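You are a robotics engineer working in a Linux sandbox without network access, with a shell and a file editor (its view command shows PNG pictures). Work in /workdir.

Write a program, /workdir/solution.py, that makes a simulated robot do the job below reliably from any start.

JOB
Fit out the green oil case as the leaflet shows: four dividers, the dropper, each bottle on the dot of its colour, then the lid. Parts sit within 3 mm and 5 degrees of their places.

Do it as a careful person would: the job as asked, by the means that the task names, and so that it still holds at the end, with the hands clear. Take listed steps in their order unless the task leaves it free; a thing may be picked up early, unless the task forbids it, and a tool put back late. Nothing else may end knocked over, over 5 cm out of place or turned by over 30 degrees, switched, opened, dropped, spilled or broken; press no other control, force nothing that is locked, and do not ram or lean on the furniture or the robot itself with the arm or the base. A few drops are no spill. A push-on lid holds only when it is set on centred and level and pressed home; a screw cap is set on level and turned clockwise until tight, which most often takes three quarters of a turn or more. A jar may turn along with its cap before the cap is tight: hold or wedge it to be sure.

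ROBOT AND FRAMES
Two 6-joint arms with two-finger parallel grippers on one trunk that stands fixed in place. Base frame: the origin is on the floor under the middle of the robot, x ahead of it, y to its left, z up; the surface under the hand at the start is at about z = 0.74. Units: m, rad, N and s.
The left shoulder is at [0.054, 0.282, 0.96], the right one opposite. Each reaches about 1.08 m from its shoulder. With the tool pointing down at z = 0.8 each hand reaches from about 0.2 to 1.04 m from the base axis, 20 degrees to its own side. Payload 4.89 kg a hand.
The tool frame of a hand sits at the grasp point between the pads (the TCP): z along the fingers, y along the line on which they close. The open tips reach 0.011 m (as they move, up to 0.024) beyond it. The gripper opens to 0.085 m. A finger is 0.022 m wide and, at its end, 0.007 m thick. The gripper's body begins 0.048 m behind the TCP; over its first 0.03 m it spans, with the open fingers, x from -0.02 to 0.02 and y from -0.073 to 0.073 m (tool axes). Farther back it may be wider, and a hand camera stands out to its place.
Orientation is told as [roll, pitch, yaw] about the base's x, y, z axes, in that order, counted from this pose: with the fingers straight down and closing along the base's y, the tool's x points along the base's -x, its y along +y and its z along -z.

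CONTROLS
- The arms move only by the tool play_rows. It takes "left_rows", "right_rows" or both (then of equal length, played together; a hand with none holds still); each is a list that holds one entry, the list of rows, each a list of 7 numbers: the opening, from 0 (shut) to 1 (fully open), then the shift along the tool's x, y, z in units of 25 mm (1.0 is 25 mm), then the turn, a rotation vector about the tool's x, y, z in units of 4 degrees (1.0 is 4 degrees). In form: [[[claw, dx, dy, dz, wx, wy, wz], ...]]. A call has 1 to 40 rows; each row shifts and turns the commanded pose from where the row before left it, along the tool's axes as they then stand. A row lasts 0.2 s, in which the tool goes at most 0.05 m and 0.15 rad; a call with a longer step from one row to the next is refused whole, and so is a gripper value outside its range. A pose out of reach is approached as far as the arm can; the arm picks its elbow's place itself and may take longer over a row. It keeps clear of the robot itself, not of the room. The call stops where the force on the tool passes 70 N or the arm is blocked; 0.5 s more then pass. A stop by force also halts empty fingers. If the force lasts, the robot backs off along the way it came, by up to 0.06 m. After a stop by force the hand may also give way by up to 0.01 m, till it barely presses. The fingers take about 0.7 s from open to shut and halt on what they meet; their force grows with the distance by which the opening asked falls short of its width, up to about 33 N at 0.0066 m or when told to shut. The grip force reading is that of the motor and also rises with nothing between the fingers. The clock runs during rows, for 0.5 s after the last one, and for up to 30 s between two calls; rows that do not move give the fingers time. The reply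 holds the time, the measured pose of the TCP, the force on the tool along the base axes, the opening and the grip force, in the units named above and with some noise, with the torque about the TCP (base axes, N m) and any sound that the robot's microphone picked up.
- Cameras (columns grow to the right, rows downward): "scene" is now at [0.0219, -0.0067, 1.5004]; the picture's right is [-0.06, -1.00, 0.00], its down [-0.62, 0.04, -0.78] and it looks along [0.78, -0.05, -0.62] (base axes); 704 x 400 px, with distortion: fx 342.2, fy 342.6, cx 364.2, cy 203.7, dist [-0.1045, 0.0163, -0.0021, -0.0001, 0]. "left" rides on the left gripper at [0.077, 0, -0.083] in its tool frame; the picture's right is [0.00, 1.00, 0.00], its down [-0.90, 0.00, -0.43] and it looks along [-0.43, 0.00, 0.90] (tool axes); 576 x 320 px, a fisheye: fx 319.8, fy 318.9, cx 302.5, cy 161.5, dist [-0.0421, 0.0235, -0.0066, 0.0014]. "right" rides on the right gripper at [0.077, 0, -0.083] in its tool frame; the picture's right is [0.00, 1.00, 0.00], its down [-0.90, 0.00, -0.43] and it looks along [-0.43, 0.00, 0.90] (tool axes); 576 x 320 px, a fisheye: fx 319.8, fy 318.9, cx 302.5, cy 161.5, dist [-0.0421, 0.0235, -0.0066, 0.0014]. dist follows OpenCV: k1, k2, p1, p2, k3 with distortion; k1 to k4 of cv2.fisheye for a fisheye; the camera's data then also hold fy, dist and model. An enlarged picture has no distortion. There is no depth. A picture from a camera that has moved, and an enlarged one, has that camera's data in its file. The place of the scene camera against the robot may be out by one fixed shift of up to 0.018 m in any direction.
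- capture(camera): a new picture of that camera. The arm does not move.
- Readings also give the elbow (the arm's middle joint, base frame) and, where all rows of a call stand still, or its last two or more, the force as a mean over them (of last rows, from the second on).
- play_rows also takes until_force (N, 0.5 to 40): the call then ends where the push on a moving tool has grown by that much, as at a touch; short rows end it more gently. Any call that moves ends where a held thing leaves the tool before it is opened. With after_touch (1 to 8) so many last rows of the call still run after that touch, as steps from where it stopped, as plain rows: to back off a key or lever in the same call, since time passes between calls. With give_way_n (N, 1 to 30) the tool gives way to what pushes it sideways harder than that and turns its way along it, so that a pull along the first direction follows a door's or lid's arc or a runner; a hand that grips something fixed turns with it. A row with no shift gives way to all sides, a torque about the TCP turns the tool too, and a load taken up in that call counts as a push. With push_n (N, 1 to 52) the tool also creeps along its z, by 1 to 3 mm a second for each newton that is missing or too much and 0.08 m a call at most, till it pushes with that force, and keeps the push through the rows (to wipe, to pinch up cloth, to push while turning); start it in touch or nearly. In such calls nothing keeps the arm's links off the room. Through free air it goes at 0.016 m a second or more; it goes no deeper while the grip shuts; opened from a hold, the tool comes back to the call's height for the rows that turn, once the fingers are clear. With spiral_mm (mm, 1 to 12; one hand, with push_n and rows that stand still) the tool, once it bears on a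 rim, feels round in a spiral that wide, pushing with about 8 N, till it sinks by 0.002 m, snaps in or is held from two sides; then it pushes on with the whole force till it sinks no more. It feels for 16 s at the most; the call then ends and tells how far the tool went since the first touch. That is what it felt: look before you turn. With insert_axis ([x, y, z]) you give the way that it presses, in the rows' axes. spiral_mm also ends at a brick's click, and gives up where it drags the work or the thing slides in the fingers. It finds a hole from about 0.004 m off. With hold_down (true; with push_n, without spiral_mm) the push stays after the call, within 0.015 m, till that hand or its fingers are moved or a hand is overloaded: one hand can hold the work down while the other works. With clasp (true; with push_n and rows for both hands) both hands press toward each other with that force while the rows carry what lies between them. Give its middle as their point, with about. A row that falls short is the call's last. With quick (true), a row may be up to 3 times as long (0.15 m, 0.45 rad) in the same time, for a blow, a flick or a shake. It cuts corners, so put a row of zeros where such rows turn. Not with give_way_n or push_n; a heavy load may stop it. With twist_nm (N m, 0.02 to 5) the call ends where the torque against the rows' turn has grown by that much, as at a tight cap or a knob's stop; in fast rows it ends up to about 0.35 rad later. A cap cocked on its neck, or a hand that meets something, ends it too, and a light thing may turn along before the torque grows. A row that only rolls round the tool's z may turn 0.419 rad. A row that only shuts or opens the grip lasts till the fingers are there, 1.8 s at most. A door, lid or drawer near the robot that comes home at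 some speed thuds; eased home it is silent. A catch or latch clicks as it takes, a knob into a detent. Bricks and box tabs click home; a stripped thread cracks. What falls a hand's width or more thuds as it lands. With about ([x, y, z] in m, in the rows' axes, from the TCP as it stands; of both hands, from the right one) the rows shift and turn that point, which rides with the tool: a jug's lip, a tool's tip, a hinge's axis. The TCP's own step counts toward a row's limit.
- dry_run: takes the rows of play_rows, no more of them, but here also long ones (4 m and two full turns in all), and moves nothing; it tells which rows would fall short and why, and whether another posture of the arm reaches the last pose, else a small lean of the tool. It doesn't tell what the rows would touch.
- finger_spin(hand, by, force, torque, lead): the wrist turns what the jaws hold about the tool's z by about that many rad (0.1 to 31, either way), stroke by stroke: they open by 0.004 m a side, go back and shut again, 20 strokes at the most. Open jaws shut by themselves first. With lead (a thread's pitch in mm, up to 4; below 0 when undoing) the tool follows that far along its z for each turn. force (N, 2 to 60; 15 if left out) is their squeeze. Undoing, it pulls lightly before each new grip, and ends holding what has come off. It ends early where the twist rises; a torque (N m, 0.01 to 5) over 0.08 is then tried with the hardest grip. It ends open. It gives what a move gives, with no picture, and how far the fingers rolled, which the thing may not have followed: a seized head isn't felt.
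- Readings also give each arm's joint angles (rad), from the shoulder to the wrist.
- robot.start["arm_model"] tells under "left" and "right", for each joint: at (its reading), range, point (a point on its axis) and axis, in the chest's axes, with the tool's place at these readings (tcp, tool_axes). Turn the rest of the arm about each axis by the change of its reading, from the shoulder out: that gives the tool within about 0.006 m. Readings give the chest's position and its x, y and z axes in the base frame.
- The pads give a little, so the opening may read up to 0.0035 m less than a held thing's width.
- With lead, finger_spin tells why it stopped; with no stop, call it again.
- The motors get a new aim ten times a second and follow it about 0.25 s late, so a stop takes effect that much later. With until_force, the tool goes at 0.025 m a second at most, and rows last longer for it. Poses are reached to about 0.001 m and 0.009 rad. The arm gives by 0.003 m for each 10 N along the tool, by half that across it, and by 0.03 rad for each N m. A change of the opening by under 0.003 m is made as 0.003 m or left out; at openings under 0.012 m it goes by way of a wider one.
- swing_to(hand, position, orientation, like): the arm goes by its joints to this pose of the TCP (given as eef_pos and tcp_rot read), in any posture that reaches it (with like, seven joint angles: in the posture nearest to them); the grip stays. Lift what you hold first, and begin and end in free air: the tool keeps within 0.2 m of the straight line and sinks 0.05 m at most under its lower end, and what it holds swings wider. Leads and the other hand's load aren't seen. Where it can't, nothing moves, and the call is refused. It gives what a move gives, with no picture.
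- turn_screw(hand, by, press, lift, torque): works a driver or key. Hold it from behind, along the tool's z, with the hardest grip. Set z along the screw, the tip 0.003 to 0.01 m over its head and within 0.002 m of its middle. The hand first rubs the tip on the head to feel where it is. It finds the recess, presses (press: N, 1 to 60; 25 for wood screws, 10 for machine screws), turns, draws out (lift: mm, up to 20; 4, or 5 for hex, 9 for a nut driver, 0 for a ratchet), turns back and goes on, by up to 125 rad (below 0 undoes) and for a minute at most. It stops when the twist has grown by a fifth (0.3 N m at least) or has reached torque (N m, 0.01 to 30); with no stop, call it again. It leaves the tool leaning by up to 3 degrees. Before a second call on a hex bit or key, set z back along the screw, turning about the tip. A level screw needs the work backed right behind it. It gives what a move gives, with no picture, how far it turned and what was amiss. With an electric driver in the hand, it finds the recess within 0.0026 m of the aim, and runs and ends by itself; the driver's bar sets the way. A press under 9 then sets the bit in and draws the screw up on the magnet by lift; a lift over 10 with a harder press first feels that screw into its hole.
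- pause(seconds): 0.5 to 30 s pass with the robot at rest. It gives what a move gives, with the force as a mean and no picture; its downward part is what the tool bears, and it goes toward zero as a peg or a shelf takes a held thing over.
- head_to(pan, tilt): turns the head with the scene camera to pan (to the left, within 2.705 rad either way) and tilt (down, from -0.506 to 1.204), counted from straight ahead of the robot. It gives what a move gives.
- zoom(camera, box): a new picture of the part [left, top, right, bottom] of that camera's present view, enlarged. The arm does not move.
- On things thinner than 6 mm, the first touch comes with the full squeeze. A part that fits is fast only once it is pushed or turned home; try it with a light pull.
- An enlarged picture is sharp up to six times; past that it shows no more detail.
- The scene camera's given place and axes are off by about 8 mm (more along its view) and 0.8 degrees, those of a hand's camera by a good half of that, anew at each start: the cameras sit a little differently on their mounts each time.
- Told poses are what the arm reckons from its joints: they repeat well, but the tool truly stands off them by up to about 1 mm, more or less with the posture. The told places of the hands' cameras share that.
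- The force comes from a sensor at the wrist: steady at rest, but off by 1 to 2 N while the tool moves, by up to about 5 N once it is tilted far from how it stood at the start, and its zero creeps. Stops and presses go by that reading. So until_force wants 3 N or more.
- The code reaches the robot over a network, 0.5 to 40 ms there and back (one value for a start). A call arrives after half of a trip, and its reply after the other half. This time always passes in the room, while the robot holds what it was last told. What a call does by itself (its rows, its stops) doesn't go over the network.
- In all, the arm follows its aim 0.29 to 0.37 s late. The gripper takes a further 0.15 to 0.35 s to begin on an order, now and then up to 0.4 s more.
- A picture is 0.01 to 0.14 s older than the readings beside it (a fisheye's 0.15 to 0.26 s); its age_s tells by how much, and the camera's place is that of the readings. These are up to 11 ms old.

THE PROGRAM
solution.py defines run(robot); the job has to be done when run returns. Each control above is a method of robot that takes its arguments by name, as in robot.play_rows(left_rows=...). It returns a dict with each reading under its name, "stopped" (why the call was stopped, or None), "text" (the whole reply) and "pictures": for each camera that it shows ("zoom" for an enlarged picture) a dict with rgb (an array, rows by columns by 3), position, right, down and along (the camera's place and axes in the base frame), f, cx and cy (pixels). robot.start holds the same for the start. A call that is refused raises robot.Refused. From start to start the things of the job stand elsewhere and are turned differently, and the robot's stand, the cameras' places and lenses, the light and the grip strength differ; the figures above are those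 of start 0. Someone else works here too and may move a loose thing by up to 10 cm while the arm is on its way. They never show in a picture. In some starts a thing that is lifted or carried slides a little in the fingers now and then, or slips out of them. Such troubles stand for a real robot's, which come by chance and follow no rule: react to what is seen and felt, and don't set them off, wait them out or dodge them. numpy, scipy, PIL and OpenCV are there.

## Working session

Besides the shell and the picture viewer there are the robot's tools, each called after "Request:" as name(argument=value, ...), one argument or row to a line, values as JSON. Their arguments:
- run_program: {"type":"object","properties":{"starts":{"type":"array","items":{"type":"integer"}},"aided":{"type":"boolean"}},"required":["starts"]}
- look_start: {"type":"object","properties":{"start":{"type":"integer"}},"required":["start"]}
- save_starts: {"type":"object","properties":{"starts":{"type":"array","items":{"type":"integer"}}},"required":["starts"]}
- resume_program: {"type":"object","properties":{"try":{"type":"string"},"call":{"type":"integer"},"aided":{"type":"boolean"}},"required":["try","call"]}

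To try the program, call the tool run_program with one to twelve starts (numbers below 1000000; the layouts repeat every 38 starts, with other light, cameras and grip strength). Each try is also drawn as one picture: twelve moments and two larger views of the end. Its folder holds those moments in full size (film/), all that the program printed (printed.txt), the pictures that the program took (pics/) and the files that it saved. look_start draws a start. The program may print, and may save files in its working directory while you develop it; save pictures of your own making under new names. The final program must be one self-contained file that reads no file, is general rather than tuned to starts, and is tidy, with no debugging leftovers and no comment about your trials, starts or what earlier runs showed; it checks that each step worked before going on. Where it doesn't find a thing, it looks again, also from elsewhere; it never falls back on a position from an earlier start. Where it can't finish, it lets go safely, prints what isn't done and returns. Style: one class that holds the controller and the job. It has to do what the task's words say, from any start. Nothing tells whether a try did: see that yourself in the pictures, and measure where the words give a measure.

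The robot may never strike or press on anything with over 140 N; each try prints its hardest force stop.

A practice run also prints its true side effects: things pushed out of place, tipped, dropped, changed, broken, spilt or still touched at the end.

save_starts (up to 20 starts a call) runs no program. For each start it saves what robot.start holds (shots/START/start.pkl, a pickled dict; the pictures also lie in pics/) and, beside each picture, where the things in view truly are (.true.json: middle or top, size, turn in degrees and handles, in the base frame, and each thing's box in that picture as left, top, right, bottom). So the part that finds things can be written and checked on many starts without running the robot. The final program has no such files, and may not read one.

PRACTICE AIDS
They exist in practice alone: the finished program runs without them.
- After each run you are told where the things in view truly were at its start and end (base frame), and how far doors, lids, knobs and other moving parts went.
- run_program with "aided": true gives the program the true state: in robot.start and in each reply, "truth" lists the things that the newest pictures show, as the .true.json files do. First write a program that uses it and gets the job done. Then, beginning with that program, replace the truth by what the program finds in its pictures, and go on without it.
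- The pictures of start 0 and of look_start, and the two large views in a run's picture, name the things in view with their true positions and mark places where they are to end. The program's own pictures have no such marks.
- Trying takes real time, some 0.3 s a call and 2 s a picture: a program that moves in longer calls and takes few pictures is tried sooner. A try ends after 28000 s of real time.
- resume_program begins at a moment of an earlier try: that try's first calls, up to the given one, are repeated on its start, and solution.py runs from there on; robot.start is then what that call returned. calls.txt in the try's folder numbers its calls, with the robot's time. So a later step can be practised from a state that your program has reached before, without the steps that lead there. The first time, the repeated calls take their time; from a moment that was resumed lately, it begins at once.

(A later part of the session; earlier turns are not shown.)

```bash
cd /workdir/dev; cat src/f2_plan.py src/e_ctl.py
```

```text
    # ------------------------------------------------------------ planning

    def surroundings(self, *without):
        """The relief of everything but these things, widened for each grade of clearance."""
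        heights = self.relief(*without)
        return [widened(heights, side * MM) for side, *_ in CLEARANCES]

    def options(self, hand, thing, pose, grips, around, gap=1.0, stay=False):
        """For each grip on a thing at a pose: the cost, tool pose and opening of the best way to do it.

        `gap` scales the spare opening; letting go needs less of it than taking hold.
        With `stay` the hand would rather not turn from how it stands.
        """
        tools = pose @ thing.symmetry @ np.array([g.tool for g in grips])[:, None]
        q = joints(hand, tools)
        untried = reachable(q) & reachable(joints(hand, raised(tools, HOVER)))
        untried[untried] = self.wrist_room(around[0], skeleton(hand, q[untried])[1]) > 0.01
        widths = np.array([g.width for g in grips])
        cost, opening = np.full(untried.shape, np.inf), np.zeros(untried.shape)
        own = relief([stand_in(thing, pose)]) if untried.any() else None
        for heights, (_, under, spare, price) in zip(around, CLEARANCES):
            for width in np.unique(widths[untried.any(1)]):
                wide = max(width + max(gap * spare, 5) * MM, 13 * MM)
                todo = untried & (widths == width)[:, None]
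                room = headroom([heights, own], tools[todo], gripper_points(round(wide / MM)))
                room[0] = np.minimum(room[0], headroom([heights], tools[todo], gap_points(wide))[0])
                todo[todo] = (room[0] > under * MM) & (room[1] > 0)
                cost[todo], opening[todo], untried[todo] = price, wide, False
        strain = (0.25 * angle(tools[..., :3, 2], -Z) / DEG + 4 * abs(q[..., 5]) + 100 * np.maximum(abs(q[..., 5]) - 2.6, 0)
                  + 15 * abs(q[..., 0]) + 60 * np.maximum(0.6 - q[..., 2], 0) + 100 * np.maximum(abs(q[..., 3:5]).max(-1) - 0.95, 0))
        cost += np.nan_to_num(strain) + stay * 100 * (angle(tools[..., :3, 1], self.tool(hand)[:3, 1]) > 7 * DEG)
        return [SimpleNamespace(hand=hand, cost=cost[k, s], tool=tools[k, s], opening=opening[k, s], grip=grips[k])
                for k, s in enumerate(cost.argmin(1))]

    def best_move(self, thing, pose, goal, around, takes=None):
        """The cheapest way to take a thing at one pose and leave it at another with one grip."""
        best = SimpleNamespace(cost=np.inf)
        for hand in HANDS:
            ways = takes[hand] if takes else self.options(hand, thing, pose, thing.grips, around)
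            ways = [way for way in ways if way.cost < np.inf]
            for take, leave in zip(ways, self.options(hand, thing, goal, [way.grip for way in ways], around, 0.5) if ways else ()):
                cost = take.cost + leave.cost + take.grip.cost
                if cost < best.cost:
                    best = SimpleNamespace(cost=cost, take=take, goal=goal)
        return best

    def way_down(self, hand, pose, around, stay=False):
        """The way to leave the held thing at a pose, with the grip that the hand has on it."""
        thing = self.held[hand]
        hold = SimpleNamespace(tool=inv(thing.in_hand), width=thing.gripped)
        return self.options(hand, thing, pose, [hold], around, 0.5, stay)[0]

    def free_spot(self, thing, wish, margin):
        """The place nearest to a wished one where the table is bare for a thing and a margin round it."""
        bare = (self.relief(thing) == 0).astype(np.uint8)
        lack = thing.size - cv2.distanceTransform(bare, cv2.DIST_L2, 5)[::6, ::6].ravel() * CELL
        spots = CORNER + np.mgrid[:EXTENT[0]:6, :EXTENT[1]:6].reshape(2, -1).T * CELL
        cost = norm(spots - wish, axis=1) + 8 * np.maximum(lack + margin, 0) + 50 * np.maximum(lack, 0)
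        cost[(abs(spots - (0.75, 0)) > (0.17, 0.45)).any(1)] = np.inf
        return np.r_[spots[cost.argmin()], TABLE]

    def resting_poses(self, thing):
        """Ways to lay a thing down at a free place in front, where either end is easy to reach."""
        turns = [turn(Z * yaw) for yaw in np.arange(12) * 30 * DEG]
        if thing is self.dropper:
            turns = [R @ turn(X * 94 * DEG) for R in turns]
        elif thing.model.round:
            turns = [R @ turn(X * 90 * DEG) for R in turns] + [np.eye(3)]
        wishes = np.array([(0.64, 0.24), (0.64, -0.24)]) + self.rng.normal(0, 0.02, 2)
        spots = [self.free_spot(thing, wish, 0.06 if thing.size < 0.1 else 0.02) for wish in wishes]
        return [laid(thing, spot, R) for spot in spots for R in turns]

    def plan(self, thing, *without):
        """The next move that brings a part toward its seat: straight there, or by way of a free place."""
        around, seat = self.surroundings(thing, *without), self.case.pose @ thing.seat
        takes = {hand: self.options(hand, thing, thing.pose, thing.grips, around) for hand in HANDS}
        best = self.best_move(thing, thing.pose, seat, around, takes)
        best.goal = None
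        for pose in self.resting_poses(thing) if best.cost > 200 else ():
            move = self.best_move(thing, thing.pose, pose, around, takes)
            if move.cost + 100 < best.cost:
                move.cost += 60 + self.best_move(thing, pose, seat, around).cost
                best = min(best, move, key=lambda m: m.cost)
        for hand in HANDS if thing.model.plain and thing.pose[2, 2] < 0.95 else ():
            for way in self.options(hand, thing, thing.pose, fallen_divider_grips(thing.pose), around, 1.3):
                best = min(best, SimpleNamespace(cost=way.cost + way.grip.cost + 50, take=way, goal=None), key=lambda m: m.cost)
        return best

    def plan_aside(self, thing):
        """The cheapest move that takes a thing to a free place."""
        around = self.surroundings(thing)
        takes = {hand: self.options(hand, thing, thing.pose, thing.grips, around) for hand in HANDS}
        return min((self.best_move(thing, thing.pose, pose, around, takes) for pose in self.resting_poses(thing)),
                   key=lambda move: move.cost)

    def obstacle(self, thing, cost):
        """A loose neighbour that should make way for a part, or None if that would not help."""
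        near = [other for other in self.neighbours(thing, 0.06) if other.seat is not None]
        move = self.plan(thing, *near) if near else None
        if move is None or not move.cost + 150 < cost:
            return None
        room = headroom([widened(relief([other]), 6 * MM) for other in near], move.take.tool[None],
                        gripper_points(round(move.take.opening / MM)))[:, 0]
        return next((near[k] for k in np.argsort(room) if room[k] < 2 * MM and self.plan_aside(near[k]).cost < min(cost, 400)), None)

    def pushes(self, hand, thing, around, spread):
        """Ways to set the shut fingers low beside a thing and run them into it, each with its likely outcome.

        They are drawn at random, within `spread` of the direction to the arm's shoulder.
        """
        own, hull, count = relief([thing]), gripper_points(0)[::2], 20000
        course, heading, lean, spin, gap = self.rng.uniform((-spread, -0.4, 0, -3, 0.1), (spread, 0.4, 1.1, 3, 0.6), (count, 5)).T[..., None]
        ahead = np.arctan2(*(thing.pose[:3, 3] - SHOULDER[hand])[1::-1])
        ways, R = turn(Z * (ahead + course)) @ (-0.055 * X), turn(Z * (ahead + heading)) @ turn(-Y * lean) @ turn(Z * spin) @ DOWN
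        spots = carry(thing.pose, self.rng.choice(thing.model.corners, (count, 2)).mean(1)) * (1, 1, 0) + TABLE * Z
        tools = frame(spots - gap * ways - R[..., 2] * fingertip(0), R)
        some = np.flatnonzero(reachable(joints(hand, tools)) & reachable(joints(hand, frame(ways) @ tools)))[:1000]
        paths = np.array([frame(ways[some] * share) @ tools[some] for share in (0, 0.2, 0.4, 0.6, 0.8, 1)])
        room = [headroom([own], paths[0], hull)[0]] + [headroom([around[2]], poses, hull)[0] for poses in paths]
        paths = raised(paths, MM - np.min(room, 0)[:, None])
        bite = -np.min([headroom([own], poses, hull[hull[:, 2] > 0.005])[0] for poses in paths], 0)
        q = joints(hand, paths[0])
        bite *= reachable(q) & reachable(joints(hand, raised(paths[0], 0.04)))
        bite *= self.wrist_room(around[0], skeleton(hand, np.nan_to_num(q))[1]) > 0.01
        for i in np.argsort(-np.minimum(bite, 8 * MM))[:min(20, np.sum(bite > 1.5 * MM))]:
            k, tool = some[i], paths[0, i]
            step, inertia = ways[k] * (1 - gap[k]) * min(1, bite[i] / (8 * MM)), thing.size ** 2 / 3
            arm = np.cross(spots[k] - thing.pose[:3, 3], unit(step))[2]
            yield SimpleNamespace(hand=hand, tool=tool, way=ways[k],
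                                  outcome=nudged(thing.pose, np.r_[step * inertia, 0, 0, arm * norm(step)] / (inertia + arm ** 2)))

    def plan_push(self, thing):
        """The push that most likely lets a thing be gripped, or else brings it toward the front."""
        around, body = self.surroundings(thing), thing.model.points[:400]
        sunk = min(headroom(around[-1:], thing.pose[None], body)[0, 0], 0) - MM

        def cost(push):
            takes = [way.cost + way.grip.cost for way in self.options(push.hand, thing, push.outcome, thing.grips, around)]
            blocked = headroom(around[-1:], push.outcome[None], body)[0, 0] < sunk
            return min(*takes, 400) + 400 * blocked + 3000 * norm(push.outcome[:2, 3] - (0.62, 0))

        spreads = (0.7,) if thing.pose[0, 3] > 1.03 else (0.7, np.pi)
        push = min((push for hand, spread in product(HANDS, spreads) for push in self.pushes(hand, thing, around, spread)),
                   key=cost, default=None)
        if push is None:
            raise Trouble(f"there is no way to take the {thing.name}")
        return push
GROUND = ([solid(box((0, 2000), (-1000, 1000), (-50, 0)))], frame(Z * TABLE), 0.7 * MM)
# The inside of the case, where colours are lost in the shade.
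SHADE = [solid(box((-52.8, 79.8), (-61.8, 61.8), (0, 35)))]
HOUSING = [solid(box((37, 97), (-14, 14), (-78, -118)))]
HOVER = 0.08
# Clearances from roomy to tight: mm beside and under the gripper, mm of spare opening, and cost.
CLEARANCES = ((6, 2.3, 18, 0), (4.5, 2.3, 13, 10), (3, 2.3, 10, 25), (1.5, 1.5, 7, 70), (0, 0.7, 5, 200))


class Trouble(Exception):
    """A step did not work out and may be tried again."""


class CaseFitter:
    """The controller of the two arms and the job itself."""

    def __init__(self, robot):
        self.robot = robot
        self.state = robot.start
        self.rng = np.random.default_rng(0)
        self.densities = material_densities(0)
        self.likely = likely_cells(self.densities)
        self.likely_in_shade = self.likely | likely_cells(material_densities(1.4))
        self.lens = dict(robot.start["pictures"])
        self.mount = {hand: inv(self.tool(hand)) @ told_pose(self.lens[hand]) for hand in HANDS}
        self.correction = {camera: np.eye(4) for camera in self.lens}
        self.cast = {camera: np.ones(3) for camera in self.lens}
        self.aim = {hand: self.tool(hand) for hand in HANDS}
        self.opening = {hand: OPEN for hand in HANDS}
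        self.held = {hand: None for hand in HANDS}
        self.trouble = None
        self.case = new_thing("case", case_parts(), 3, (20, 20, 0, 0, 0, 12), grips=case_grips())
        self.leaflet = new_thing("leaflet", leaflet_parts(), 5, (30, 40, 0, 0, 0, 5), swing=15)
        self.tray = new_thing("tray", tray_parts(), 5, (40, 40, 0, 0, 0, 15), swing=45)
        self.rack = new_thing("rack", rack_parts(), 5, (40, 40, 0, 0, 0, 15), swing=45)
        self.steps = leaflet_steps()
        self.parts = sum(self.steps, [])
        self.dividers, self.dropper, self.bottles, self.lid = self.parts[:4], self.parts[4], self.parts[5:-1], self.parts[-1]
        self.things = [self.leaflet, self.case, self.tray, self.rack] + self.parts

    # ------------------------------------------------------------ moving

    def tool(self, hand):
        R = Rotation.from_euler("xyz", self.state[hand + "_tcp_rot"]).as_matrix() @ DOWN
        return frame(self.state[hand + "_eef_pos"], R)

    def width(self, hand):
        return self.state[hand + "_width"]

    def is_at(self, hand, pose, slack):
        """Whether the tool is within `slack` mm of a pose, and within half as many degrees."""
        off = inv(self.tool(hand)) @ pose
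        return norm(off[:3, 3]) < slack * MM and norm(rotvec(off)) < slack / 2 * DEG

    def play(self, hand, poses, rest=2, **guards):
        """Leads the tool through poses, one row each; tells why it was stopped, if it was."""
        steps = [inv(a) @ b for a, b in zip([self.aim[hand], *poses], poses)]
        rows = [[*(step[:3, 3] / 0.025), *(rotvec(step) / (4 * DEG))] for step in steps] + [[0] * 6] * rest
        rows = np.c_[np.full(len(rows), min(1, self.opening[hand] / OPEN)), rows].tolist()
        for k in range(0, len(rows), 40):
            try:
                self.state = self.robot.play_rows(**{hand + "_rows": [rows[k:k + 40]]}, **guards)
            except self.robot.Refused as refusal:
                self.aim[hand] = self.tool(hand)
                raise Trouble(f"a move was refused ({refusal})") from refusal
            if self.state["stopped"]:
                break
        self.aim[hand] = poses[-1] if poses else self.aim[hand]
        if self.state["stopped"] or not self.is_at(hand, self.aim[hand], 3):
            self.aim[hand] = self.tool(hand)
        thing = self.held[hand]
        if thing is not None:
            self.note(thing, self.tool(hand) @ thing.in_hand)
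            if self.width(hand) < (1.5 * MM if thing.model.plain else min(thing.gripped / 2, 5 * MM)):
                self.held[hand], thing.found = None, False
                thing.lost += 1
                raise Trouble(f"the {thing.name} slipped out of the fingers")
            if thing.model.plain and self.width(hand) < 6 * MM < thing.gripped:
                thing.in_hand, thing.gripped = righted(thing.in_hand), self.width(hand)
                thing.lost += 1
                raise Trouble(f"the {thing.name} turned in the fingers")
        return self.state["stopped"]

    def slide(self, hand, goal, step=0.03, **options):
        """Moves the tool along a straight line."""
        start = self.aim[hand]
        way = np.r_[goal[:3, 3] - start[:3, 3], rotvec(goal @ inv(start))]
        count = int(max(norm(way[:3]) / step, norm(way[3:]) / 0.12)) + 1
        return self.play(hand, [nudged(start, way * (k + 1) / count) for k in range(count)], **options)

    def align(self, hand, goal):
        """Brings the tool onto a pose as closely as the arm's steps allow."""
        for attempt in range(3):
            if self.is_at(hand, goal, 0.5 + 0.3 * attempt):
                return
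            if attempt:
                self.aim[hand] = self.tool(hand)
            if self.slide(hand, goal, 0.02):
                raise Trouble("the hand was stopped on its way")

    def travel(self, hand, goal):
        """Swings the arm to a pose, lifted on the way as high as it takes to clear everything."""
        self.make_room(hand)
        start, end = joints(hand, self.tool(hand)), joints(hand, goal)
        if np.isnan(start[2]):
            start = joints(hand, nudged(self.tool(hand), np.r_[-3 * MM * X, 0, 0, 0]))
        if np.isnan([start, end]).any():
            raise Trouble("a pose is out of reach")
        heights = [widened(self.relief(self.held[hand]), 0.015)]
        points = self.bulk(hand)
        share = np.linspace(0, 1, 40)[:, None]
        way = start + (end - start) * share
        lift = np.zeros(len(way))
        for _ in range(40):
            poses, links = skeleton(hand, way - lift[:, None] * np.eye(6)[1])
            low = np.minimum(headroom(heights, poses, points)[0], self.wrist_room(heights[0], links)) < 0.015
            if not low.any():
                break
            lift += 0.015 * low
        lift = np.max(lift[None] - 0.5 * abs(share - share.T), 1)
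        way = np.vstack([start, way - lift[:, None] * np.eye(6)[1], end])
        poses = skeleton(hand, way)[0]
        effort = np.maximum(norm(np.diff(poses[:, :3, 3], axis=0), axis=1) / 0.042,
                            norm(rotvec(inv(poses[:-1]) @ poses[1:]), axis=1) / 0.125)
        effort = np.r_[0, np.cumsum(effort + 1e-9)]
        stops = np.linspace(0, effort[-1], int(effort[-1]) + 2)[1:]
        if self.play(hand, list(skeleton(hand, np.array([np.interp(stops, effort, q) for q in way.T]).T)[0])):
            raise Trouble("the arm was stopped on its way")

    def bulk(self, hand):
        """Points on the gripper and on what it holds, in the tool's frame."""
        points = [gripper_points(round(max(self.width(hand), self.opening[hand]) / MM))[::2]]
        thing = self.held[hand]
        if thing is not None:
            points += [carry(thing.in_hand, p) for p in (thing.model.corners, thing.model.points[:600])]
        return np.vstack(points).astype(np.float32)

    @staticmethod
    def wrist_room(heights, links):
        """How far the wrist's housings stay above a relief."""
        ball = (drum((-66, 0), (-58, 32), (-35, 56), (0, 66), sides=12) * MM).astype(np.float32)
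        return headroom([heights], frame(links[:, 1:].reshape(-1, 3)), ball).reshape(-1, 3).min(1)

    def relief(self, *without):
        return relief([thing for thing in self.things if thing.found and all(thing is not other for other in without)])

    def make_room(self, hand):
        """Parks the other arm before this one goes out over the table."""
        other = OTHER[hand]
        if self.held[other] is None and self.tool(other)[0, 3] > 0.4 > self.tool(hand)[0, 3]:
            self.park(other)

    def park(self, hand):
        self.travel(hand, frame((0.36, -0.38 * INWARD[hand], 1.0), DOWN))

    def set_fingers(self, hand, opening):
        self.opening[hand] = min(opening, OPEN)
        self.play(hand, [], rest=4)

    # ------------------------------------------------------------ seeing

    def camera_pose(self, camera):
        return told_pose(self.lens[camera]) if camera == "scene" else self.tool(camera) @ self.mount[camera]

    def look(self, camera, points):
        """An enlarged picture of the part of a camera's view that holds these points."""
        lens = self.lens[camera]
        x, y, z = carry(inv(self.camera_pose(camera)), points).T
        off = np.arctan2(np.hypot(x, y), z)
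        if camera == "scene":
            off = np.tan(off) * (1 + lens["dist"][0] * np.tan(off) ** 2 + lens["dist"][1] * np.tan(off) ** 4)
        pixels = unit(np.c_[x, y]) * off[:, None] * lens["f"] + (lens["cx"], lens["cy"])
        size = np.array(lens["rgb"].shape[1::-1])
        low, high = np.clip(pixels.min(0) - 10, 0, size), np.clip(pixels.max(0) + 10, 0, size)
        span = np.clip(high - low, (110, 66), (400, 320) if camera == "scene" else (310, 310))
        low = np.clip((low + high - span) / 2, 0, size - span)
        picture = self.robot.zoom(camera=camera, box=np.r_[low, low + span].round().tolist())["pictures"]["zoom"]
        return self.view_of(camera, picture)

    def look_at(self, things, *cameras):
        points = np.vstack([carry(thing.pose, thing.model.corners) for thing in things])
        return [self.look(camera, points) for camera in cameras]

    def view_of(self, camera, picture):
        white = table_colour(picture["rgb"], self.cast[camera])
        self.cast[camera] = 0.7 * self.cast[camera] + 0.3 * white / white.mean()
        view = SimpleNamespace(camera=camera, image=(picture["rgb"] / white).astype(np.float32), f=picture["f"],
                               centre=np.array([picture["cx"], picture["cy"]]), told=told_pose(picture), blockers=[],
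                               carrier=np.eye(4) if camera == "scene" else self.tool(camera))
        self.correct(view)
        for hand in HANDS:
            solids = [solid(corners) for corners in gripper_parts(self.width(hand))]
            view.blockers.append((solids[3:] + (solids[:2] + HOUSING) * (hand != camera), self.tool(hand), 0.8 * MM))
            if self.held[hand] is not None:
                view.blockers.append((self.held[hand].model.solids, self.held[hand].pose, MM))
            if hand != camera:
                view.blockers.append((arm_solids(hand, self.tool(hand)), np.eye(4), 0.0))
        read_colours(view, self.densities, self.likely)
        return view

    def correct(self, view):
        view.pose = view.carrier @ self.correction[view.camera] @ inv(view.carrier) @ view.told

    def peer(self, hand, point, distance, yaw=0.0, slant=25.0, aside=0.0):
        """Puts a hand's camera where it looks at a point, as near to the asked way as the arm can.

        The yaw counts from the arm's direction; `aside` shifts the camera across its line of sight.
        """
        if self.held[hand] is None:
            self.opening[hand] = OPEN
        ahead = np.arctan2(*(point - SHOULDER[hand])[1::-1])
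        yaws, leans, backs = np.array(list(product((0, -15, 15, -30, 30), np.arange(0, 46, 5), (1, 1.15, 1.3, 1.6)))).T
        R = turn(Z * ahead) @ turn(-Y * leans[:, None] * DEG) @ turn(Z * (yaw + yaws[:, None]) * DEG)
        R = R @ turn(-Y * (slant - 25) * DEG) @ DOWN
        eye = np.c_[np.full(len(R), aside), np.zeros(len(R)), distance * backs]
        poses = frame(point - np.einsum("nij,nj->ni", R, carry(self.mount[hand], eye)), R)
        q = joints(hand, poses)
        clear = headroom([widened(self.relief(self.held[hand]), 0.02)], poses, self.bulk(hand))[0] > 0.03
        cost = np.where(reachable(q) & (q[:, 2] > 0.3) & clear, abs(yaws) / 2 + leans + 70 * backs, np.inf)
        if np.isinf(cost.min()):
            return False
        self.travel(hand, poses[cost.argmin()])
        return True
```

```bash
cd /workdir/dev; cat src/d1_things.py src/d2_arm.py; cat build.sh; cat lg.sh; cat lv.sh
```

```text
# ---------------------------------------------------------------- ways to take hold

def grip(point, lean, depth, width, cost, spin=0, side=0, roll=0, grope=0):
    """A tool pose in a thing's frame, with a point of the thing `depth` mm behind the fingertips.

    The hand goes on by `grope` mm from there, unless it touches the ground first.
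    """
    R = turn(X * roll * DEG) @ turn(Z * spin * DEG) @ turn(Y * lean * DEG) @ DOWN
    back = np.array([side * MM, 0, fingertip(width * MM) - depth * MM])
    return SimpleNamespace(tool=frame(np.array(point) * MM - R @ back, R), width=width * MM, cost=cost, grope=grope * MM)


def side_grips(height, leans, bite, width, cost):
    """Grips on a round thing in which the pads reach no more than `bite` mm past its axis."""
    out = []
    for lean in np.outer(leans, (1, -1)).ravel():
        c, s = np.cos(lean * DEG), np.sin(lean * DEG)
        depth = max(3, (bite - 11 * abs(c)) / abs(s))
        side = np.sign(c * s) * max(0, 11 - (bite - depth * abs(s)) / max(abs(c), 0.01)) * (depth == 3)
        out.append(grip((0, 0, height), lean, depth, width, cost + 4 * (lean > 0), side=side))
    return out


def bottle_grips():
    cap = [grip((0, 0, z), lean, 4, 20, cost + 4 * (lean > 0)) for z, cost in ((19, 0), (23, 10)) for lean in (0, -15, 15)]
    cap += side_grips(19, (30, 37, 45, 53, 60), 9.5, 20, 0) + side_grips(21, (30, 45, 60), 7, 20, 20)
    cap += side_grips(21, (75, 90, 105, 120), 7, 20, 15)
    return cap + side_grips(-8, (45, 60, 75, 90, 105, 120, 135, 150), 8, 25, 5)


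def dropper_grips():
    collar = side_grips(8, (90, 75, 105), 5, 16, 0) + side_grips(8, (60, 120, 45, 135, 35, 145), 5.3, 16, 15)
    return collar + [g for z in (22, 34) for g in side_grips(z, (90, 70, 110, 50, 130), 4, 12.6, z)]


def divider_grips():
    return [grip((x, 0, 5), lean, 3, 3, abs(x)) for x, lean in ((0, 0), (38, 0), (-38, 0), (0, -15), (0, 15), (0, -30), (0, 30))]


def fallen_divider_grips(pose):
    """From straight above: by both its edges, or, if it only leans, by the upper one so that the pads set it upright."""
    roll = np.arctan2(-pose[2, 1], pose[2, 2])
    across, up = np.abs([np.sin(roll), np.cos(roll)])
    if up > 0.65:
        return [grip((x, 0, 10 * np.sign(np.cos(roll))), 0, depth, 3 + 12 * across, abs(x) + 20 * (depth < 7), spin, roll=roll / DEG)
                for x in (0, 38, -38) for spin in (0, 180) for depth in (7, 3)]
    return [grip((x, 0, 0), 0, 15 * up + 1.5 * across - gap, 30 * across + 3 * up, 10 * gap + abs(abs(x) - 40), spin,
                 roll=roll / DEG, grope=gap + 2) for x in (0, 26, -26, 40, -40, 52, -52) for spin in (0, 180) for gap in (2.5, 4.5)]


def case_grips():
    """On the partition or on one of the walls."""
    walls = [((56, 0, 29), 90, 0), ((-56, 0, 35), 90, 25), ((12, 62, 35), 0, 30), ((12, -62, 35), 0, 30)]
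    return [grip(point, lean, 3, 7, cost, spin + flip)
            for point, spin, cost in walls for flip in (0, 180) for lean in (0, -15, 15, -30, 30)]


def lid_grips():
    return [grip((0, 0, 57), lean, 5, 22, lean ** 2 / 25, spin) for spin in range(0, 180, 30) for lean in (0, -15, 15, -30, 30, -45, 45)]


def new_thing(name, parts, grain, freedom, tilts=(0,), grips=(), seat=None, turns=1, swing=180):
    """A thing on the table.

    It rests at one of the `tilts`, is searched for in steps of `freedom` (mm, degrees), looks
    the same after each of so many `turns` about its z, and has its `seat` in the case's frame.
    """
    model = shape(parts, grain, turns > 2)
    return SimpleNamespace(name=name, model=model, tilts=tilts, swing=swing, grips=grips, seat=seat,
                           freedom=np.array(freedom) * np.repeat((MM, DEG), 3), flat=not any(freedom[3:5]),
                           symmetry=frame(R=turn(Z * np.arange(turns)[:, None] * 2 * np.pi / turns)),
                           middle=(model.corners.min(0) + model.corners.max(0)) / 2, size=norm(np.ptp(model.corners, axis=0)) / 2,
                           pose=None, info=None, found=False, in_case=None, tries=0, lost=0, mirages=[])


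def leaflet_steps():
    """The parts that go into the case, step by step; within a step their order is free."""
    def divider(material, at, spin):
        return new_thing(f"{material} divider", divider_parts(material), 1.5, (10, 10, 4, 2, 2, 10), (0, 90), divider_grips(),
                         frame(np.array([*at, 21]) * MM, turn(Z * spin * DEG)), 2)

    bottles = [new_thing(f"{colour} bottle", bottle_parts(colour), 2, (7, 7, 5, 15, 15, 25), (0, 90, 50),
                         bottle_grips(), frame(np.array([*at, 36]) * MM), 24) for colour, at in DOTS.items()]
    dropper = new_thing("dropper", dropper_parts(), 1.5, (7, 7, 4, 5, 5, 20), (90,), dropper_grips(),
                        frame(np.array([69.4, 0, 46]) * MM, turn(-X * 90 * DEG)), 24)
    lid = new_thing("lid", lid_parts(), 3, (25, 25, 4, 3, 3, 20), (0,), lid_grips(), frame(np.array([12, 0, 29.5]) * MM), 2)
    return [[divider("pale", (0, y), 0) for y in (20, -20)], [divider("dark", (x, 0), 90) for x in (18, -18)],
            [dropper], bottles[:3], bottles[3:6], bottles[6:], [lid]]


def stand_in(thing, pose):
    return SimpleNamespace(model=thing.model, pose=pose)


def righted(in_hand):
    """A divider's pose in the fingers once the pads have turned it parallel to them."""
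    face = in_hand[:3, 1] * np.sign(in_hand[1, 1])
    return frame(in_hand[:3, 3] * (1, 0, 1), turn(unit(np.cross(face, Y)) * angle(face, Y)) @ in_hand[:3, :3])


def lookalikes(thing, pose, views):
    """Other poses in which a thing looks much the same: turned if it is large, else upside down or at another depth."""
    middle = frame(thing.middle)
    if thing.size > 0.1:
        return pose @ middle @ frame(R=turn(Z * np.arange(4)[:, None] * np.pi / 2)) @ inv(middle)
    ray = unit(sum(unit(pose[:3, 3] - view.pose[:3, 3]) for view in views))
    mirrored = frame(pose[:3, 3], (np.eye(3) - 2 * np.outer(ray, ray)) @ pose[:3, :3] * (1, -1, 1))
    return [mirrored, pose @ frame(R=turn(X * np.pi))] + [frame(ray * step * MM) @ pose for step in (-20, -8, 8, 20)]


def laid(thing, spot, R):
    """The pose in which a thing, turned by R, rests with its middle over a spot."""
    return frame(spot - np.r_[R[:2] @ thing.middle, (thing.model.corners @ R[2]).min()], R)


def deviation(thing, pose, goal):
    """How far a pose is from a goal, in metres and radians, the thing's symmetry aside."""
    if thing.model.round:
        return norm(pose[:3, 3] - goal[:3, 3]), angle(pose[:3, 2], goal[:3, 2])
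    return norm(pose[:3, 3] - goal[:3, 3]), norm(rotvec(inv(goal @ thing.symmetry) @ pose), axis=1).min()


# ---------------------------------------------------------------- the arms

HANDS = ("left", "right")
OTHER = {"left": "right", "right": "left"}
OPEN = 0.0853
UPPER, FORE, SIDE, WRIST, HAND = 0.425, 0.392, 0.134, 0.1, 0.242
SHOULDER = {"left": np.array([0.06, 0.42, 0.96]), "right": np.array([0.06, -0.42, 0.96])}
INWARD = {"left": -1, "right": 1}


def joints(hand, T):
    """Pan, shoulder, elbow, tool pitch, tool roll and spin for tool poses; NaN out of reach."""
    wrist = T[..., :3, 3] - HAND * T[..., :3, 2] - SHOULDER[hand]
    out = np.maximum(norm(wrist[..., :2], axis=-1), SIDE)
    pan = np.arctan2(wrist[..., 1], wrist[..., 0]) - np.arcsin(INWARD[hand] * SIDE / out)
    R = turn(-Z * pan[..., None]) @ T[..., :3, :3]
    pitch = np.arctan2(-R[..., 0, 2], -R[..., 2, 2])
    roll = np.arcsin(np.clip(R[..., 1, 2], -1, 1))
    ahead = np.sqrt(out ** 2 - SIDE ** 2) - WRIST * np.cos(pitch)
    above = wrist[..., 2] + WRIST * np.sin(pitch)
    bend = (ahead ** 2 + above ** 2 - UPPER ** 2 - FORE ** 2) / (2 * UPPER * FORE)
    elbow = np.arccos(np.where(abs(bend) <= 1, bend, np.nan))
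    shoulder = np.arctan2(ahead, above) - np.arctan2(FORE * np.sin(elbow), UPPER + FORE * np.cos(elbow))
    rest = (turn(Y * pitch[..., None]) @ turn(X * roll[..., None]) @ DOWN).swapaxes(-1, -2) @ R
    return np.stack([pan, shoulder, elbow, pitch, roll, np.arctan2(rest[..., 1, 0], rest[..., 0, 0])], -1)


def skeleton(hand, q):
    """The tool's pose at these joints, and the places of the elbow and the three wrist joints."""
    pan, shoulder, elbow, pitch, roll, spin = np.moveaxis(q[..., None], -2, 0)
    plane = turn(Z * pan)
    ahead, aside = plane[..., 0], plane[..., 1] * INWARD[hand] * SIDE
    bend = SHOULDER[hand] + UPPER * (ahead * np.sin(shoulder) + Z * np.cos(shoulder))
    first = bend + FORE * (ahead * np.sin(shoulder + elbow) + Z * np.cos(shoulder + elbow))
    last = first + aside + WRIST * (ahead * np.cos(pitch) - Z * np.sin(pitch))
    R = plane @ turn(Y * pitch) @ turn(X * roll) @ DOWN @ turn(Z * spin)
    return frame(last + HAND * R[..., 2], R), np.stack([bend, first, first + aside, last], -2)


def reachable(q):
    return (q[..., 2] > 0.1) & (q[..., 2] < 2.6) & (abs(q[..., 5]) < 2.88) & (abs(q[..., 3:5]) < 1.1).all(-1)


def arm_solids(hand, tool):
    """Rough solids round the arm's links, in the base frame."""
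    bend, first, second, last = skeleton(hand, np.nan_to_num(joints(hand, tool)))[1] / MM
    aside = second - first
    ball = drum((-60, 35), (0, 68), (60, 35), sides=8)
    links = ((SHOULDER[hand] / MM + aside, bend + aside), (bend + aside, bend), (bend, first), (first, second), (second, last))
    return [solid(np.vstack([a + ball, b + ball])) for a, b in links]


@lru_cache(maxsize=None)
def gripper_points(width_mm):
    """Points over the gripper's surface, stood off from it more the farther they are from the tips."""
    rng, out = np.random.default_rng(0), []
    steps = [(11, 4), (22, 8), (9, 4)] + [(3, 0), (5, 0.5), (8, 2)] * 2
    for corners, (spacing, margin) in zip(gripper_parts(width_mm * MM), steps):
        body = solid(corners)
        points, normals = skin(body, spacing * MM, rng)
        lines = np.array(list(creases(body, spacing * MM)))
        out += [points + normals * margin * MM, lines[:, 0] + unit(lines[:, 2] + lines[:, 3]) * margin * MM, body.corners]
    return np.vstack(out).astype(np.float32)


def gap_points(width):
    """Points between the open fingertips, where nothing but the thing itself may be."""
    return box((-0.011, 0, 0.011), np.linspace(-width / 2, width / 2, 15), (fingertip(width),)).astype(np.float32)


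# ---------------------------------------------------------------- the relief of the table

CELL, CORNER, EXTENT = 1.5 * MM, np.array([0.3, -0.9]), (670, 1200)


def relief(things):
    """The height above the table of the highest of these things, over a grid."""
    heights = np.zeros(EXTENT, np.float32)
    for thing in things:
        for body in thing.model.solids:
            corners = (carry(thing.pose, body.corners)[:, :2] - CORNER) / CELL
            i0, j0 = np.clip(corners.min(0).astype(int), 0, EXTENT)
            i1, j1 = np.clip(corners.max(0).astype(int) + 2, 0, EXTENT)
            cells = np.mgrid[i0:i1, j0:j1].reshape(2, -1).T
            feet = carry(inv(thing.pose), np.c_[CORNER + cells * CELL, np.full(len(cells), TABLE)])
            enter, leave = pierce(body, feet, thing.pose[2:3, :3], 0.0)
            patch = heights[i0:i1, j0:j1]
            np.maximum(patch, np.where(enter < leave, leave, 0).reshape(patch.shape), out=patch)
    return heights


def widened(heights, margin):
    size = 2 * round(margin / CELL) + 1
    return cv2.dilate(heights, cv2.getStructuringElement(cv2.MORPH_ELLIPSE, (size, size)))


def settled(thing, poses, heights, rng):
    """Poses of a thing let down onto a relief, most of them rocked there until they lie as low as they can."""
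    points = np.vstack([rng.choice(thing.model.corners, 60), thing.model.points[:180]]).astype(np.float32)
    levers = norm(np.cross(np.eye(3)[:, None], points), axis=2).max(1)
    levers = levers * rng.choice((1, 1, 1, 20), (len(poses), 1))
    level = np.full(len(poses), np.inf)
    for sway in np.r_[0, np.geomspace(12, 1.5, 16)] * MM:
        rocked = poses @ frame(R=turn(rng.normal(0, sway / levers) * (rng.random(levers.shape) < 0.5)))
        rocked = raised(rocked, -headroom([heights], rocked, points).T)
        middles = rocked[:, 2] @ np.r_[thing.middle, 1]
        poses, level = np.where((middles < level)[:, None, None], rocked, poses), np.minimum(middles, level)
    return poses


def headroom(maps, poses, points):
    """For each relief and pose, the least height of the points above the relief."""
    out = np.zeros((len(maps), len(poses)))
    for k in range(0, len(poses), 200):
        T = poses[k:k + 200].astype(np.float32)
        x, y, z = (T[:, :3, :3] @ points.T + T[:, :3, 3:]).transpose(1, 0, 2)
        i, j = (np.clip(((v - float(v0)) / CELL + 0.5).astype(np.int32), 0, n - 1) for v, v0, n in zip((x, y), CORNER, EXTENT))
        for row, heights in zip(out, maps):
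            row[k:k + 200] = (z - heights.take(i * EXTENT[1] + j)).min(1) - TABLE
    return out


#!/bin/bash
cd /workdir/dev; if [ "$1" = final ]; then cat src/[a-g]*.py > ../solution.py; else cat src/[a-f]*.py devwrap.py > ../solution.py; fi; cd ..; python3 -c "import solution" ; python3 -m pyflakes solution.py 2>/dev/null | head; rm -rf log.txt __pycache__; wc -l solution.py
#!/bin/bash
# brief view of run logs: only troubles and oddities
for r in "$@"; do for d in /workdir/runs/*$r; do echo "== $(basename $d)"; grep -nE 'TROUBLE|NOT SEATED|STOP|SOUND|Error|^END|^TRUE|obstacle|hand_over|put_down| push | find |move cost.* to\(.*tilt 9|!!' $d/log.txt | grep -vE 'search.*!!|track.*!!' | cut -c1-${W:-170} | head -${N:-30}; done; done
#!/bin/bash
# lv.sh RUN [from] [n]: medium view of a log
grep -nvE '^ +(track|align)|\] (plan|inspect|take|seat|leave|obstacle) ' /workdir/runs/*$1/log.txt | awk -F: -v a=${2:-30} '$1>=a' | sed -E 's/ cpu[0-9]+//; s/ +/ /g; s/ divider//g' | cut -c1-${W:-135} | head -${3:-70}
```

```bash
cd /workdir/dev; cat devwrap.py; sed -n 230,357p src/c_vision.py
```

```text
import pickle,time,traceback,functools
NAMES=dict(lavender='purple',eucalyptus='blue',tea='teal',peppermint='green',lemon='yellow',mandarin='orange',clove='red',geranium='pink',frankincense='white')
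def tname(n):
    if 'bottle' in n: return NAMES[n.split()[0]]+' bottle'
    return {'oil case':'case','oil case lid':'lid','glass dropper':'dropper'}.get(n,n)
LOG=open('log.txt','w')
def say(*a): print(*a,file=LOG,flush=True)
def r1(v,k=1): return '('+' '.join('%.*f'%(k,x) for x in np.ravel(v))+')'
class Spy:
    def __init__(s,robot): s.r=robot; s.start=robot.start; s.Refused=robot.Refused; s.truth=[]; s.n=0; s.t=0
    def __getattr__(s,k):
        f=getattr(s.r,k)
        def g(**kw):
            out=f(**kw); s.n+=1; s.t=out.get('t',s.t)
            if k=='zoom':
                new=[dict(t,name=tname(t['name'])) for t in out.get('truth',[])]
                s.truth=new+[t for t in s.truth if t['name'] not in [x['name'] for x in new]]
            if out.get('stopped') and 'until_force' not in kw: say('   STOP',out['stopped'])
            m=[l for l in out.get('text','').split('\n') if 'sound' in l.lower() or 'heard' in l.lower()]
            if m: say('   SOUND',s.n,m[0][:100])
            return out
        return g
class Dev(CaseFitter):
    def __init__(s,robot):
        s.saved=[]; s.events=[]; s.depth=0; super().__init__(Spy(robot))
    def next_part(s):
        p=super().next_part()
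        return None if s.robot.n>LIMIT or (p is not None and s.index(p)-4>=UPTO) else p
    def err(s,thing,pose):
        c=carry(pose,{'case':(0.012,0,0.024),'lid':(0,0,0.0325)}.get(thing.name,(0,0,0)))
        tr=[t for t in s.robot.truth if t['name']==thing.name]
        if not tr: return 'at'+r1(c,3)
        t=min(tr,key=lambda t:norm(c-t['centre'])); e=(c-t['centre'])/MM
        tilt=angle(pose[:3,2],Z)/DEG; tilt=abs(90-tilt) if thing.name=='dropper' else tilt
        y='' if thing.model.round else ' dyaw %.1f'%((np.arctan2(pose[1,0],pose[0,0])/DEG-t['yaw']+90)%180-90)
        return 'at%s err%s%s tilt %.1f/%d%s'%(r1(c,3),r1(e),' !!' if norm(e)>3 else '',tilt,t['tilt'],y)
    def view_of(s,camera,picture):
        v=super().view_of(camera,picture); v.id=s.robot.n
        s.saved.append(dict(id=v.id,camera=camera,png=cv2.imencode('.png',picture['rgb'])[1],white=(picture['rgb'].reshape(-1,3).sum(0)/v.image.reshape(-1,3).sum(0,dtype=float)),f=v.f,centre=v.centre,told=v.told,carrier=v.carrier,
            tools={h:s.tool(h) for h in HANDS},widths={h:s.width(h) for h in HANDS},held={h:None if t is None else (s.index(t),t.pose) for h,t in s.held.items()},truth=list(s.robot.truth)))
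        return v
    def index(s,t): return ([x is t for x in s.things]+[True]).index(True)
    def measure(s,thing,guess,trust,views,reach,*lit,**k):
        f=super().measure(thing,guess,trust,views,reach,*lit,**k)
        s.events.append(dict(thing=s.index(thing),name=thing.name,guess=guess,trust=trust,reach=reach,lit=lit,views=[(v.id,v.pose) for v in views],pose=f.pose,support=f.support,colour=f.colour,count=f.count,good=f.good,
            world=[t.pose if t.found else None for t in s.things],held=[s.index(t) for t in s.held.values() if t is not None],by=[x.name for x in traceback.extract_stack(limit=5)[:-1] if x.name[0]!='<'][-1],err=s.err(thing,f.pose)))
        f.id=len(s.events)-1; return f
    def fs(s,thing,f): return '%s: none'%thing.name if f is None else '%s #%d %s s%.2f c%.2f n%d%s %s'%(thing.name,f.id,'ok' if f.good else 'BAD',f.support,f.colour,f.count,' e%.2f'%f.even*thing.model.plain,s.err(thing,f.pose))
    def track(s,thing,views):
        f=super().track(thing,views)
        if f.count>=25: say('   track',s.fs(thing,f))
        return f
    def best_fit(s,thing,views,*a):
        f=super().best_fit(thing,views,*a); say('   search',s.fs(thing,f)); return f
    def measure_held(s,hand,views):
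        t=s.held[hand]; b=t.in_hand; n=len(s.events)
        try: return super().measure_held(hand,views)
        finally:
            k=max(range(n,len(s.events)),key=lambda k:(s.events[k]['pose'] is t.pose,s.events[k]['support'])); e=s.events[k]
            say('   held #%d'%k,'s%.2f c%.2f n%d'%(e['support'],e['colour'],e['count']),'slip',r1((t.in_hand-b)[:3,3]/MM),r1(rotvec(t.in_hand@inv(b))/DEG),s.err(t,t.pose))
    def check(s,p,views):
        ok=super().check(p,views); e=s.events[-1]; d=deviation(p,e['pose'],s.case.pose@p.seat)
        say('   check #%d'%(len(s.events)-1),p.name,'SEATED' if ok else 'NOT SEATED','s%.2f c%.2f n%d'%(e['support'],e['colour'],e['count']),'off',r1(((inv(s.case.pose)@e['pose'])-p.seat)[:3,3]/MM),'%.1fdeg'%(d[1]/DEG),s.err(p,e['pose']))
        return ok
    def lower(s,hand,goal,*a):
        r=super().lower(hand,goal,*a)
        if s.state['stopped']: say('   touch %.1f'%(r/MM),r1(s.state[hand+'_force']))
        return r
    def align(s,hand,goal):
        a=s.tool(hand); n=s.robot.n; super().align(hand,goal); b=s.tool(hand)
        say('   align',r1((a-goal)[:3,3]/MM),r1(rotvec(a@inv(goal))/DEG),'x%d'%(s.robot.n-n),r1((b-goal)[:3,3]/MM),r1(rotvec(b@inv(goal))/DEG))
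    def shift(s,thing,move):
        say('   move cost %.0f'%move.cost,'seat' if move.goal is None else 'to'+r1(move.goal[:3,3],3)+' tilt %.0f'%(angle(move.goal[:3,2],Z)/DEG)); return super().shift(thing,move)
    def take(s,thing,way):
        say('   way',way.hand,'cost %.0f+%.0f'%(way.cost,way.grip.cost),'open %.0f'%(way.opening/MM),'lean %.0f'%(np.arctan2(-way.grip.tool[0,2],-way.grip.tool[2,2])/DEG),'w %.0f'%(way.grip.width/MM),'q',r1(joints(way.hand,way.tool)/DEG,0))
        super().take(thing,way)
        if s.index(thing)-4 in DROP and not hasattr(thing,'dropped'):
            thing.dropped=1; hand=way.hand; g=np.random.default_rng(int(abs(s.robot.start['left_eef_pos'][0])*1e4)+s.index(thing)+SEED)
            if g.random()>(CHANCE[0] if thing.model.plain else CHANCE[1]): return
            share=g.choice([0,0.35,0.65,1.0]); T=s.tool(hand); say('   DROP',thing.name,share)
            if share:
                p=T[:3,3]+share*((carry(s.case.pose,thing.seat[:3,3])-T[:3,3])*(1,1,0)+g.normal(0,0.012,3)*(1,1,0))+0.02*Z
                s.travel(hand,frame(p,turn(Z*g.uniform(-0.3,0.3))@turn(g.normal(0,0.05,3))@T[:3,:3]))
            s.set_fingers(hand,thing.gripped+0.008); s.set_fingers(hand,0)
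def traced(name):
    base=getattr(Dev,name)
    def f(s,*a,**k):
        say('%s[%d t%.0f cpu%.0f] %s %s'%(' '*s.depth,s.robot.n,s.robot.t,time.process_time(),name,' '.join(getattr(x,'name',x if isinstance(x,str) else '') for x in a)))
        s.depth+=1
        try: return base(s,*a,**k)
        except Trouble as e:
            if not hasattr(e,'said'): e.said=1; say('   TROUBLE',s.robot.n,e)
            raise
        finally: s.depth-=1
    setattr(Dev,name,f)
for n in 'survey calibrate_hand calibrate_scene bring_case install inspect find plan take leave seat audit obstacle push hand_over put_down'.split():
    if hasattr(Dev,n): traced(n)
RESUME=None
LIMIT=1000
DROP=()
UPTO=99
CHANCE=(1,1)
SEED=0
def run(robot):
    if RESUME:
        import base64; world,corr=pickle.loads(base64.b64decode(RESUME))
        robot.start['pictures']={c:robot.capture(camera=c)['pictures'][c] for c in('scene','left','right')}
        robot.start.update({k:v for k,v in robot.pause(seconds=0.5).items() if k!='pictures'})
    s=Dev(robot)
    if RESUME:
        s.correction={k:np.array(v) for k,v in corr.items()}; s.survey=lambda:True
        for t,p in zip(s.things,world):
            t.found=p is not None; t.pose=p and np.array(p); t.info=belief(1,0.5)
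        for p in s.parts:
            if p.found and deviation(p,p.pose,s.case.pose@p.seat)[0]<4*MM: p.in_case=inv(s.case.pose)@p.pose
    try: s.work()
    except Exception: say(traceback.format_exc()); print(traceback.format_exc()[-120:])
    say('END',s.robot.n,s.robot.t,[p.name for p in s.parts if p.in_case is None])
    T=s.robot.truth; c=[t for t in T if t['name']=='case']
    if c:
        C=frame(np.array(c[0]['centre']),turn(Z*c[0]['yaw']*DEG))@frame((-0.012,0,-0.024)); out=[]
        for p in s.parts:
            want=carry(p.seat,(0,0,0.0325*(p is s.lid))); d=min([carry(inv(C),t['centre'])-want for t in T if t['name']==p.name],key=norm,default=np.ones(3))/MM
            out.append('%s%.1f'%(p.name[:2],norm(d))+(r1(d) if norm(d)>2 else ''))
        say('TRUE',' '.join(out))
    pickle.dump((s.saved,s.events,s.correction),open('log.pkl','wb'))
    weight = np.sqrt(seen)
    return np.exp(weight @ np.log((hits + 1) / (seen + 1)) / (weight.sum() + 1e-9)), (even + 1) / (seen.sum() + 1)


def edge_marks(model, pose, view, blockers, reach):
    """The model's visible edge points, each with the nearest steps in colour across it."""
    eye = carry(inv(pose), view.pose[:3, 3])
    facing = np.sum(model.edges[:, 2:] * unit(eye - model.edges[:, :1]), 2) > 0.06 * model.sharp[:, None]
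    edges = model.edges[np.where(model.sharp, facing.any(1), facing[:, 0] ^ facing[:, 1])]
    edges = edges[~hidden(model, pose, carry(pose, edges[:, 0]), view, blockers)]
    points = carry(pose, edges[:, 0])
    pixels, depth = project(view, points)
    along = project(view, carry(pose, edges[:, 0] + edges[:, 1] * MM))[0] - pixels
    keep = norm(along, axis=1) > 0.2 * MM * view.f / depth
    if keep.sum() < 4:
        return None
    points, pixels, depth, along = points[keep], pixels[keep], depth[keep], unit(along[keep])
    across = along[:, ::-1] * (-1, 1)
    size = depth / view.f
    blur = max(0.22 * MM, 0.8 * np.median(size))
    step = 0.7 * blur
    offsets = np.arange(-np.ceil(reach / step) - 2, np.ceil(reach / step) + 3) * step
    line = pixels[:, None] + across[:, None] * (offsets / size[:, None])[..., None]
    profile = sum(cv2.remap(view.image, (line + along[:, None] * k * (blur / size)[:, None, None]).astype(np.float32),
                            None, cv2.INTER_LINEAR, borderMode=cv2.BORDER_REPLICATE) for k in (-3, -1.5, 0, 1.5, 3)) / 5
    change = norm(gaussian_filter1d(profile, blur / step, axis=1, order=1, mode="nearest"), axis=2)
    change *= 2.5 * np.hypot(blur, 1.5 * size[:, None]) / step
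    before, here, after = change[:, :-2], change[:, 1:-1], change[:, 2:]
    peak = np.where((here >= before) & (here > after), here, 0)
    place = offsets[1:-1] + step * 0.5 * (before - after) / np.minimum(before - 2 * here + after, -1e-9)
    best = np.argsort(-peak * np.exp(-(offsets[1:-1] / reach) ** 2), axis=1)[:, :5]
    peak = np.take_along_axis(peak, best, 1)
    slope = np.sum(across * (pixels - view.centre), 1) / view.f
    way = np.c_[across, -slope] @ view.pose[:3, :3].T
    outward = np.sign(np.sum(edges[keep, 2:].sum(1) @ pose[:3, :3].T * way, 1))
    return SimpleNamespace(local=edges[keep, 0], pixels=pixels, across=across, size=size, outward=outward,
                           rows=np.c_[way, np.cross(points - pose[:3, 3], way)],
                           place=np.where(peak > 0, np.take_along_axis(place, best, 1), 0),
                           strength=peak ** 2 / (peak ** 2 + 0.12 ** 2) * (peak / (peak.max(1, keepdims=True) + 1e-9)) ** 0.3)


def matched(place, strength, offsets, width):
    """For predicted edge offsets: where the picture has the edges, and how surely."""
    weight = strength * np.exp(-0.5 * ((place - offsets[:, None]) / width[:, None]) ** 2)
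    return np.sum(weight ** 2 * place, 1) / (np.sum(weight ** 2, 1) + 1e-12), weight.max(1)


def belief(shift, tilt, R=np.eye(3)):
    """The information matrix of a pose known to these mm and degrees along the axes R."""
    axes = np.kron(np.eye(2), R[:3, :3])
    return axes @ np.diag(np.r_[np.ones(3) * shift * MM, np.ones(3) * tilt * DEG] ** -2.0) @ axes.T


def view_slack(view, point):
    """The covariance of the step by which one view may misplace a thing at a point."""
    ray = point - view.pose[:3, 3]
    slack = inv(belief(0.2 + 0.6 * norm(ray), 0.25))
    slack[:3, :3] += np.outer(ray, ray) * 0.01 ** 2
    return slack


def fit_edges(model, guess, trust, views, blockers, reach, start=None):
    """Moves the model from a guess, held by `trust`, until its edges lie on those in the views."""
    rng = np.random.default_rng(0)
    pose, offsets = guess if start is None else start, np.zeros((len(views), 6))
    slacks = [view_slack(view, guess[:3, 3]) for view in views]
    for span in (reach, max(reach / 2, 2 * MM), 2 * MM):
        marks = [edge_marks(model, pose, view, blockers, span) for view in views]
        found = [(m, slack, offset) for m, slack, offset in zip(marks, slacks, offsets) if m is not None]
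        if not found:
            return SimpleNamespace(pose=guess, support=0.0, clarity=0.0, count=0, marks=marks, info=trust)
        rows, place, strength = (np.concatenate([getattr(m, key) for m, _, _ in found]) for key in ("rows", "place", "strength"))
        moved = np.r_[pose[:3, 3] - guess[:3, 3], rotvec(pose @ inv(guess))]
        step = np.zeros(6)
        if span > 2 * MM:
            some = rng.permutation(len(rows))[:250]
            for scale in (span / 2, span / 3, span / 5):
                spread = inv(trust + rows.T @ rows / len(rows) * 3 / scale ** 2 + belief(reach / MM, 10))
                steps = np.vstack([step, rng.multivariate_normal(step, spread, 500)]).astype(np.float32)
                miss = rows[some].astype(np.float32) @ steps.T - place[some].T[..., None].astype(np.float32)
                hits = (strength[some].T[..., None] / (1 + (miss * np.float32(3 / scale)) ** 2)).max(0).mean(0)
                step = steps[np.argmax(60 * hits - 0.5 * np.sum((steps + moved) @ trust * (steps + moved), 1))]
        for width in np.geomspace(span / 5, 0.3 * MM, 10):
            terms = []
            for m, slack, offset in found:
                noise = np.hypot(0.15 * MM, 0.3 * m.size)
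                target, weight = matched(m.place, m.strength, m.rows @ (step + offset), np.hypot(width, noise))
                weight = weight / noise ** 2 * min(0.5, 40 / len(noise))
                # Blur lets a thing look a little fatter or thinner all round, which says nothing of its place.
                swell = weight * m.outward
                weighted = m.rows.T * weight - np.outer(swell @ m.rows, swell) / (weight.sum() + (0.07 * MM) ** -2)
                soften = inv(np.eye(6) + weighted @ m.rows @ slack)
                terms.append((soften @ weighted @ m.rows, soften @ weighted @ target))
            info = trust + sum(stiffness for stiffness, _ in terms)
            step = np.linalg.solve(info, sum(pull for _, pull in terms) - trust @ moved)
            for (_, slack, offset), (stiffness, pull) in zip(found, terms):
                offset[:] = slack @ (pull - stiffness @ step)
        pose = nudged(pose, step)
    for m, _, offset in found:
        m.target, m.weight = matched(m.place, m.strength, m.rows @ (step + offset), np.hypot(0.4 * MM, 0.6 * m.size))
    support = np.concatenate([m.weight for m, _, _ in found]).mean()
    clarity = np.average([m.weight.mean() for m, _, _ in found], weights=[min(len(m.weight), 80) for m, _, _ in found])
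    return SimpleNamespace(pose=pose, support=support, clarity=clarity, count=len(rows), marks=marks, info=(info + info.T) / 2)


def camera_error(sightings, trust):
    """How a camera really sits on its mount, from (view, edge marks, pose) of things at rest.

    Returns the correction, in the axes of what carries the camera, and the step by which the
    poses, held by `trust`, are out.
    """
    origin = (inv(sightings[0][0].carrier) @ sightings[0][0].told)[:3, 3]

    def correction(x):
        return nudged(frame(origin), x[:6]) @ frame(-origin)

    def misses(x):
        out = [x[:3] / (8 * MM), x[3:6] / (0.7 * DEG), np.linalg.cholesky(trust).T @ x[6:]]
        for view, m, pose in sightings:
            moved = SimpleNamespace(pose=view.carrier @ correction(x) @ inv(view.carrier) @ view.told, f=view.f, centre=view.centre)
            off = np.sum((project(moved, carry(nudged(pose, x[6:]), m.local))[0] - m.pixels) * m.across, 1) * m.size - m.target
            out.append(off / (0.2 * MM) * np.sqrt(m.weight * min(1, 40 / len(off)) / np.hypot(1, off / MM)))
        return np.concatenate(out)

    x = least_squares(misses, np.zeros(12), x_scale=MM).x
    return correction(x), x[6:]
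```

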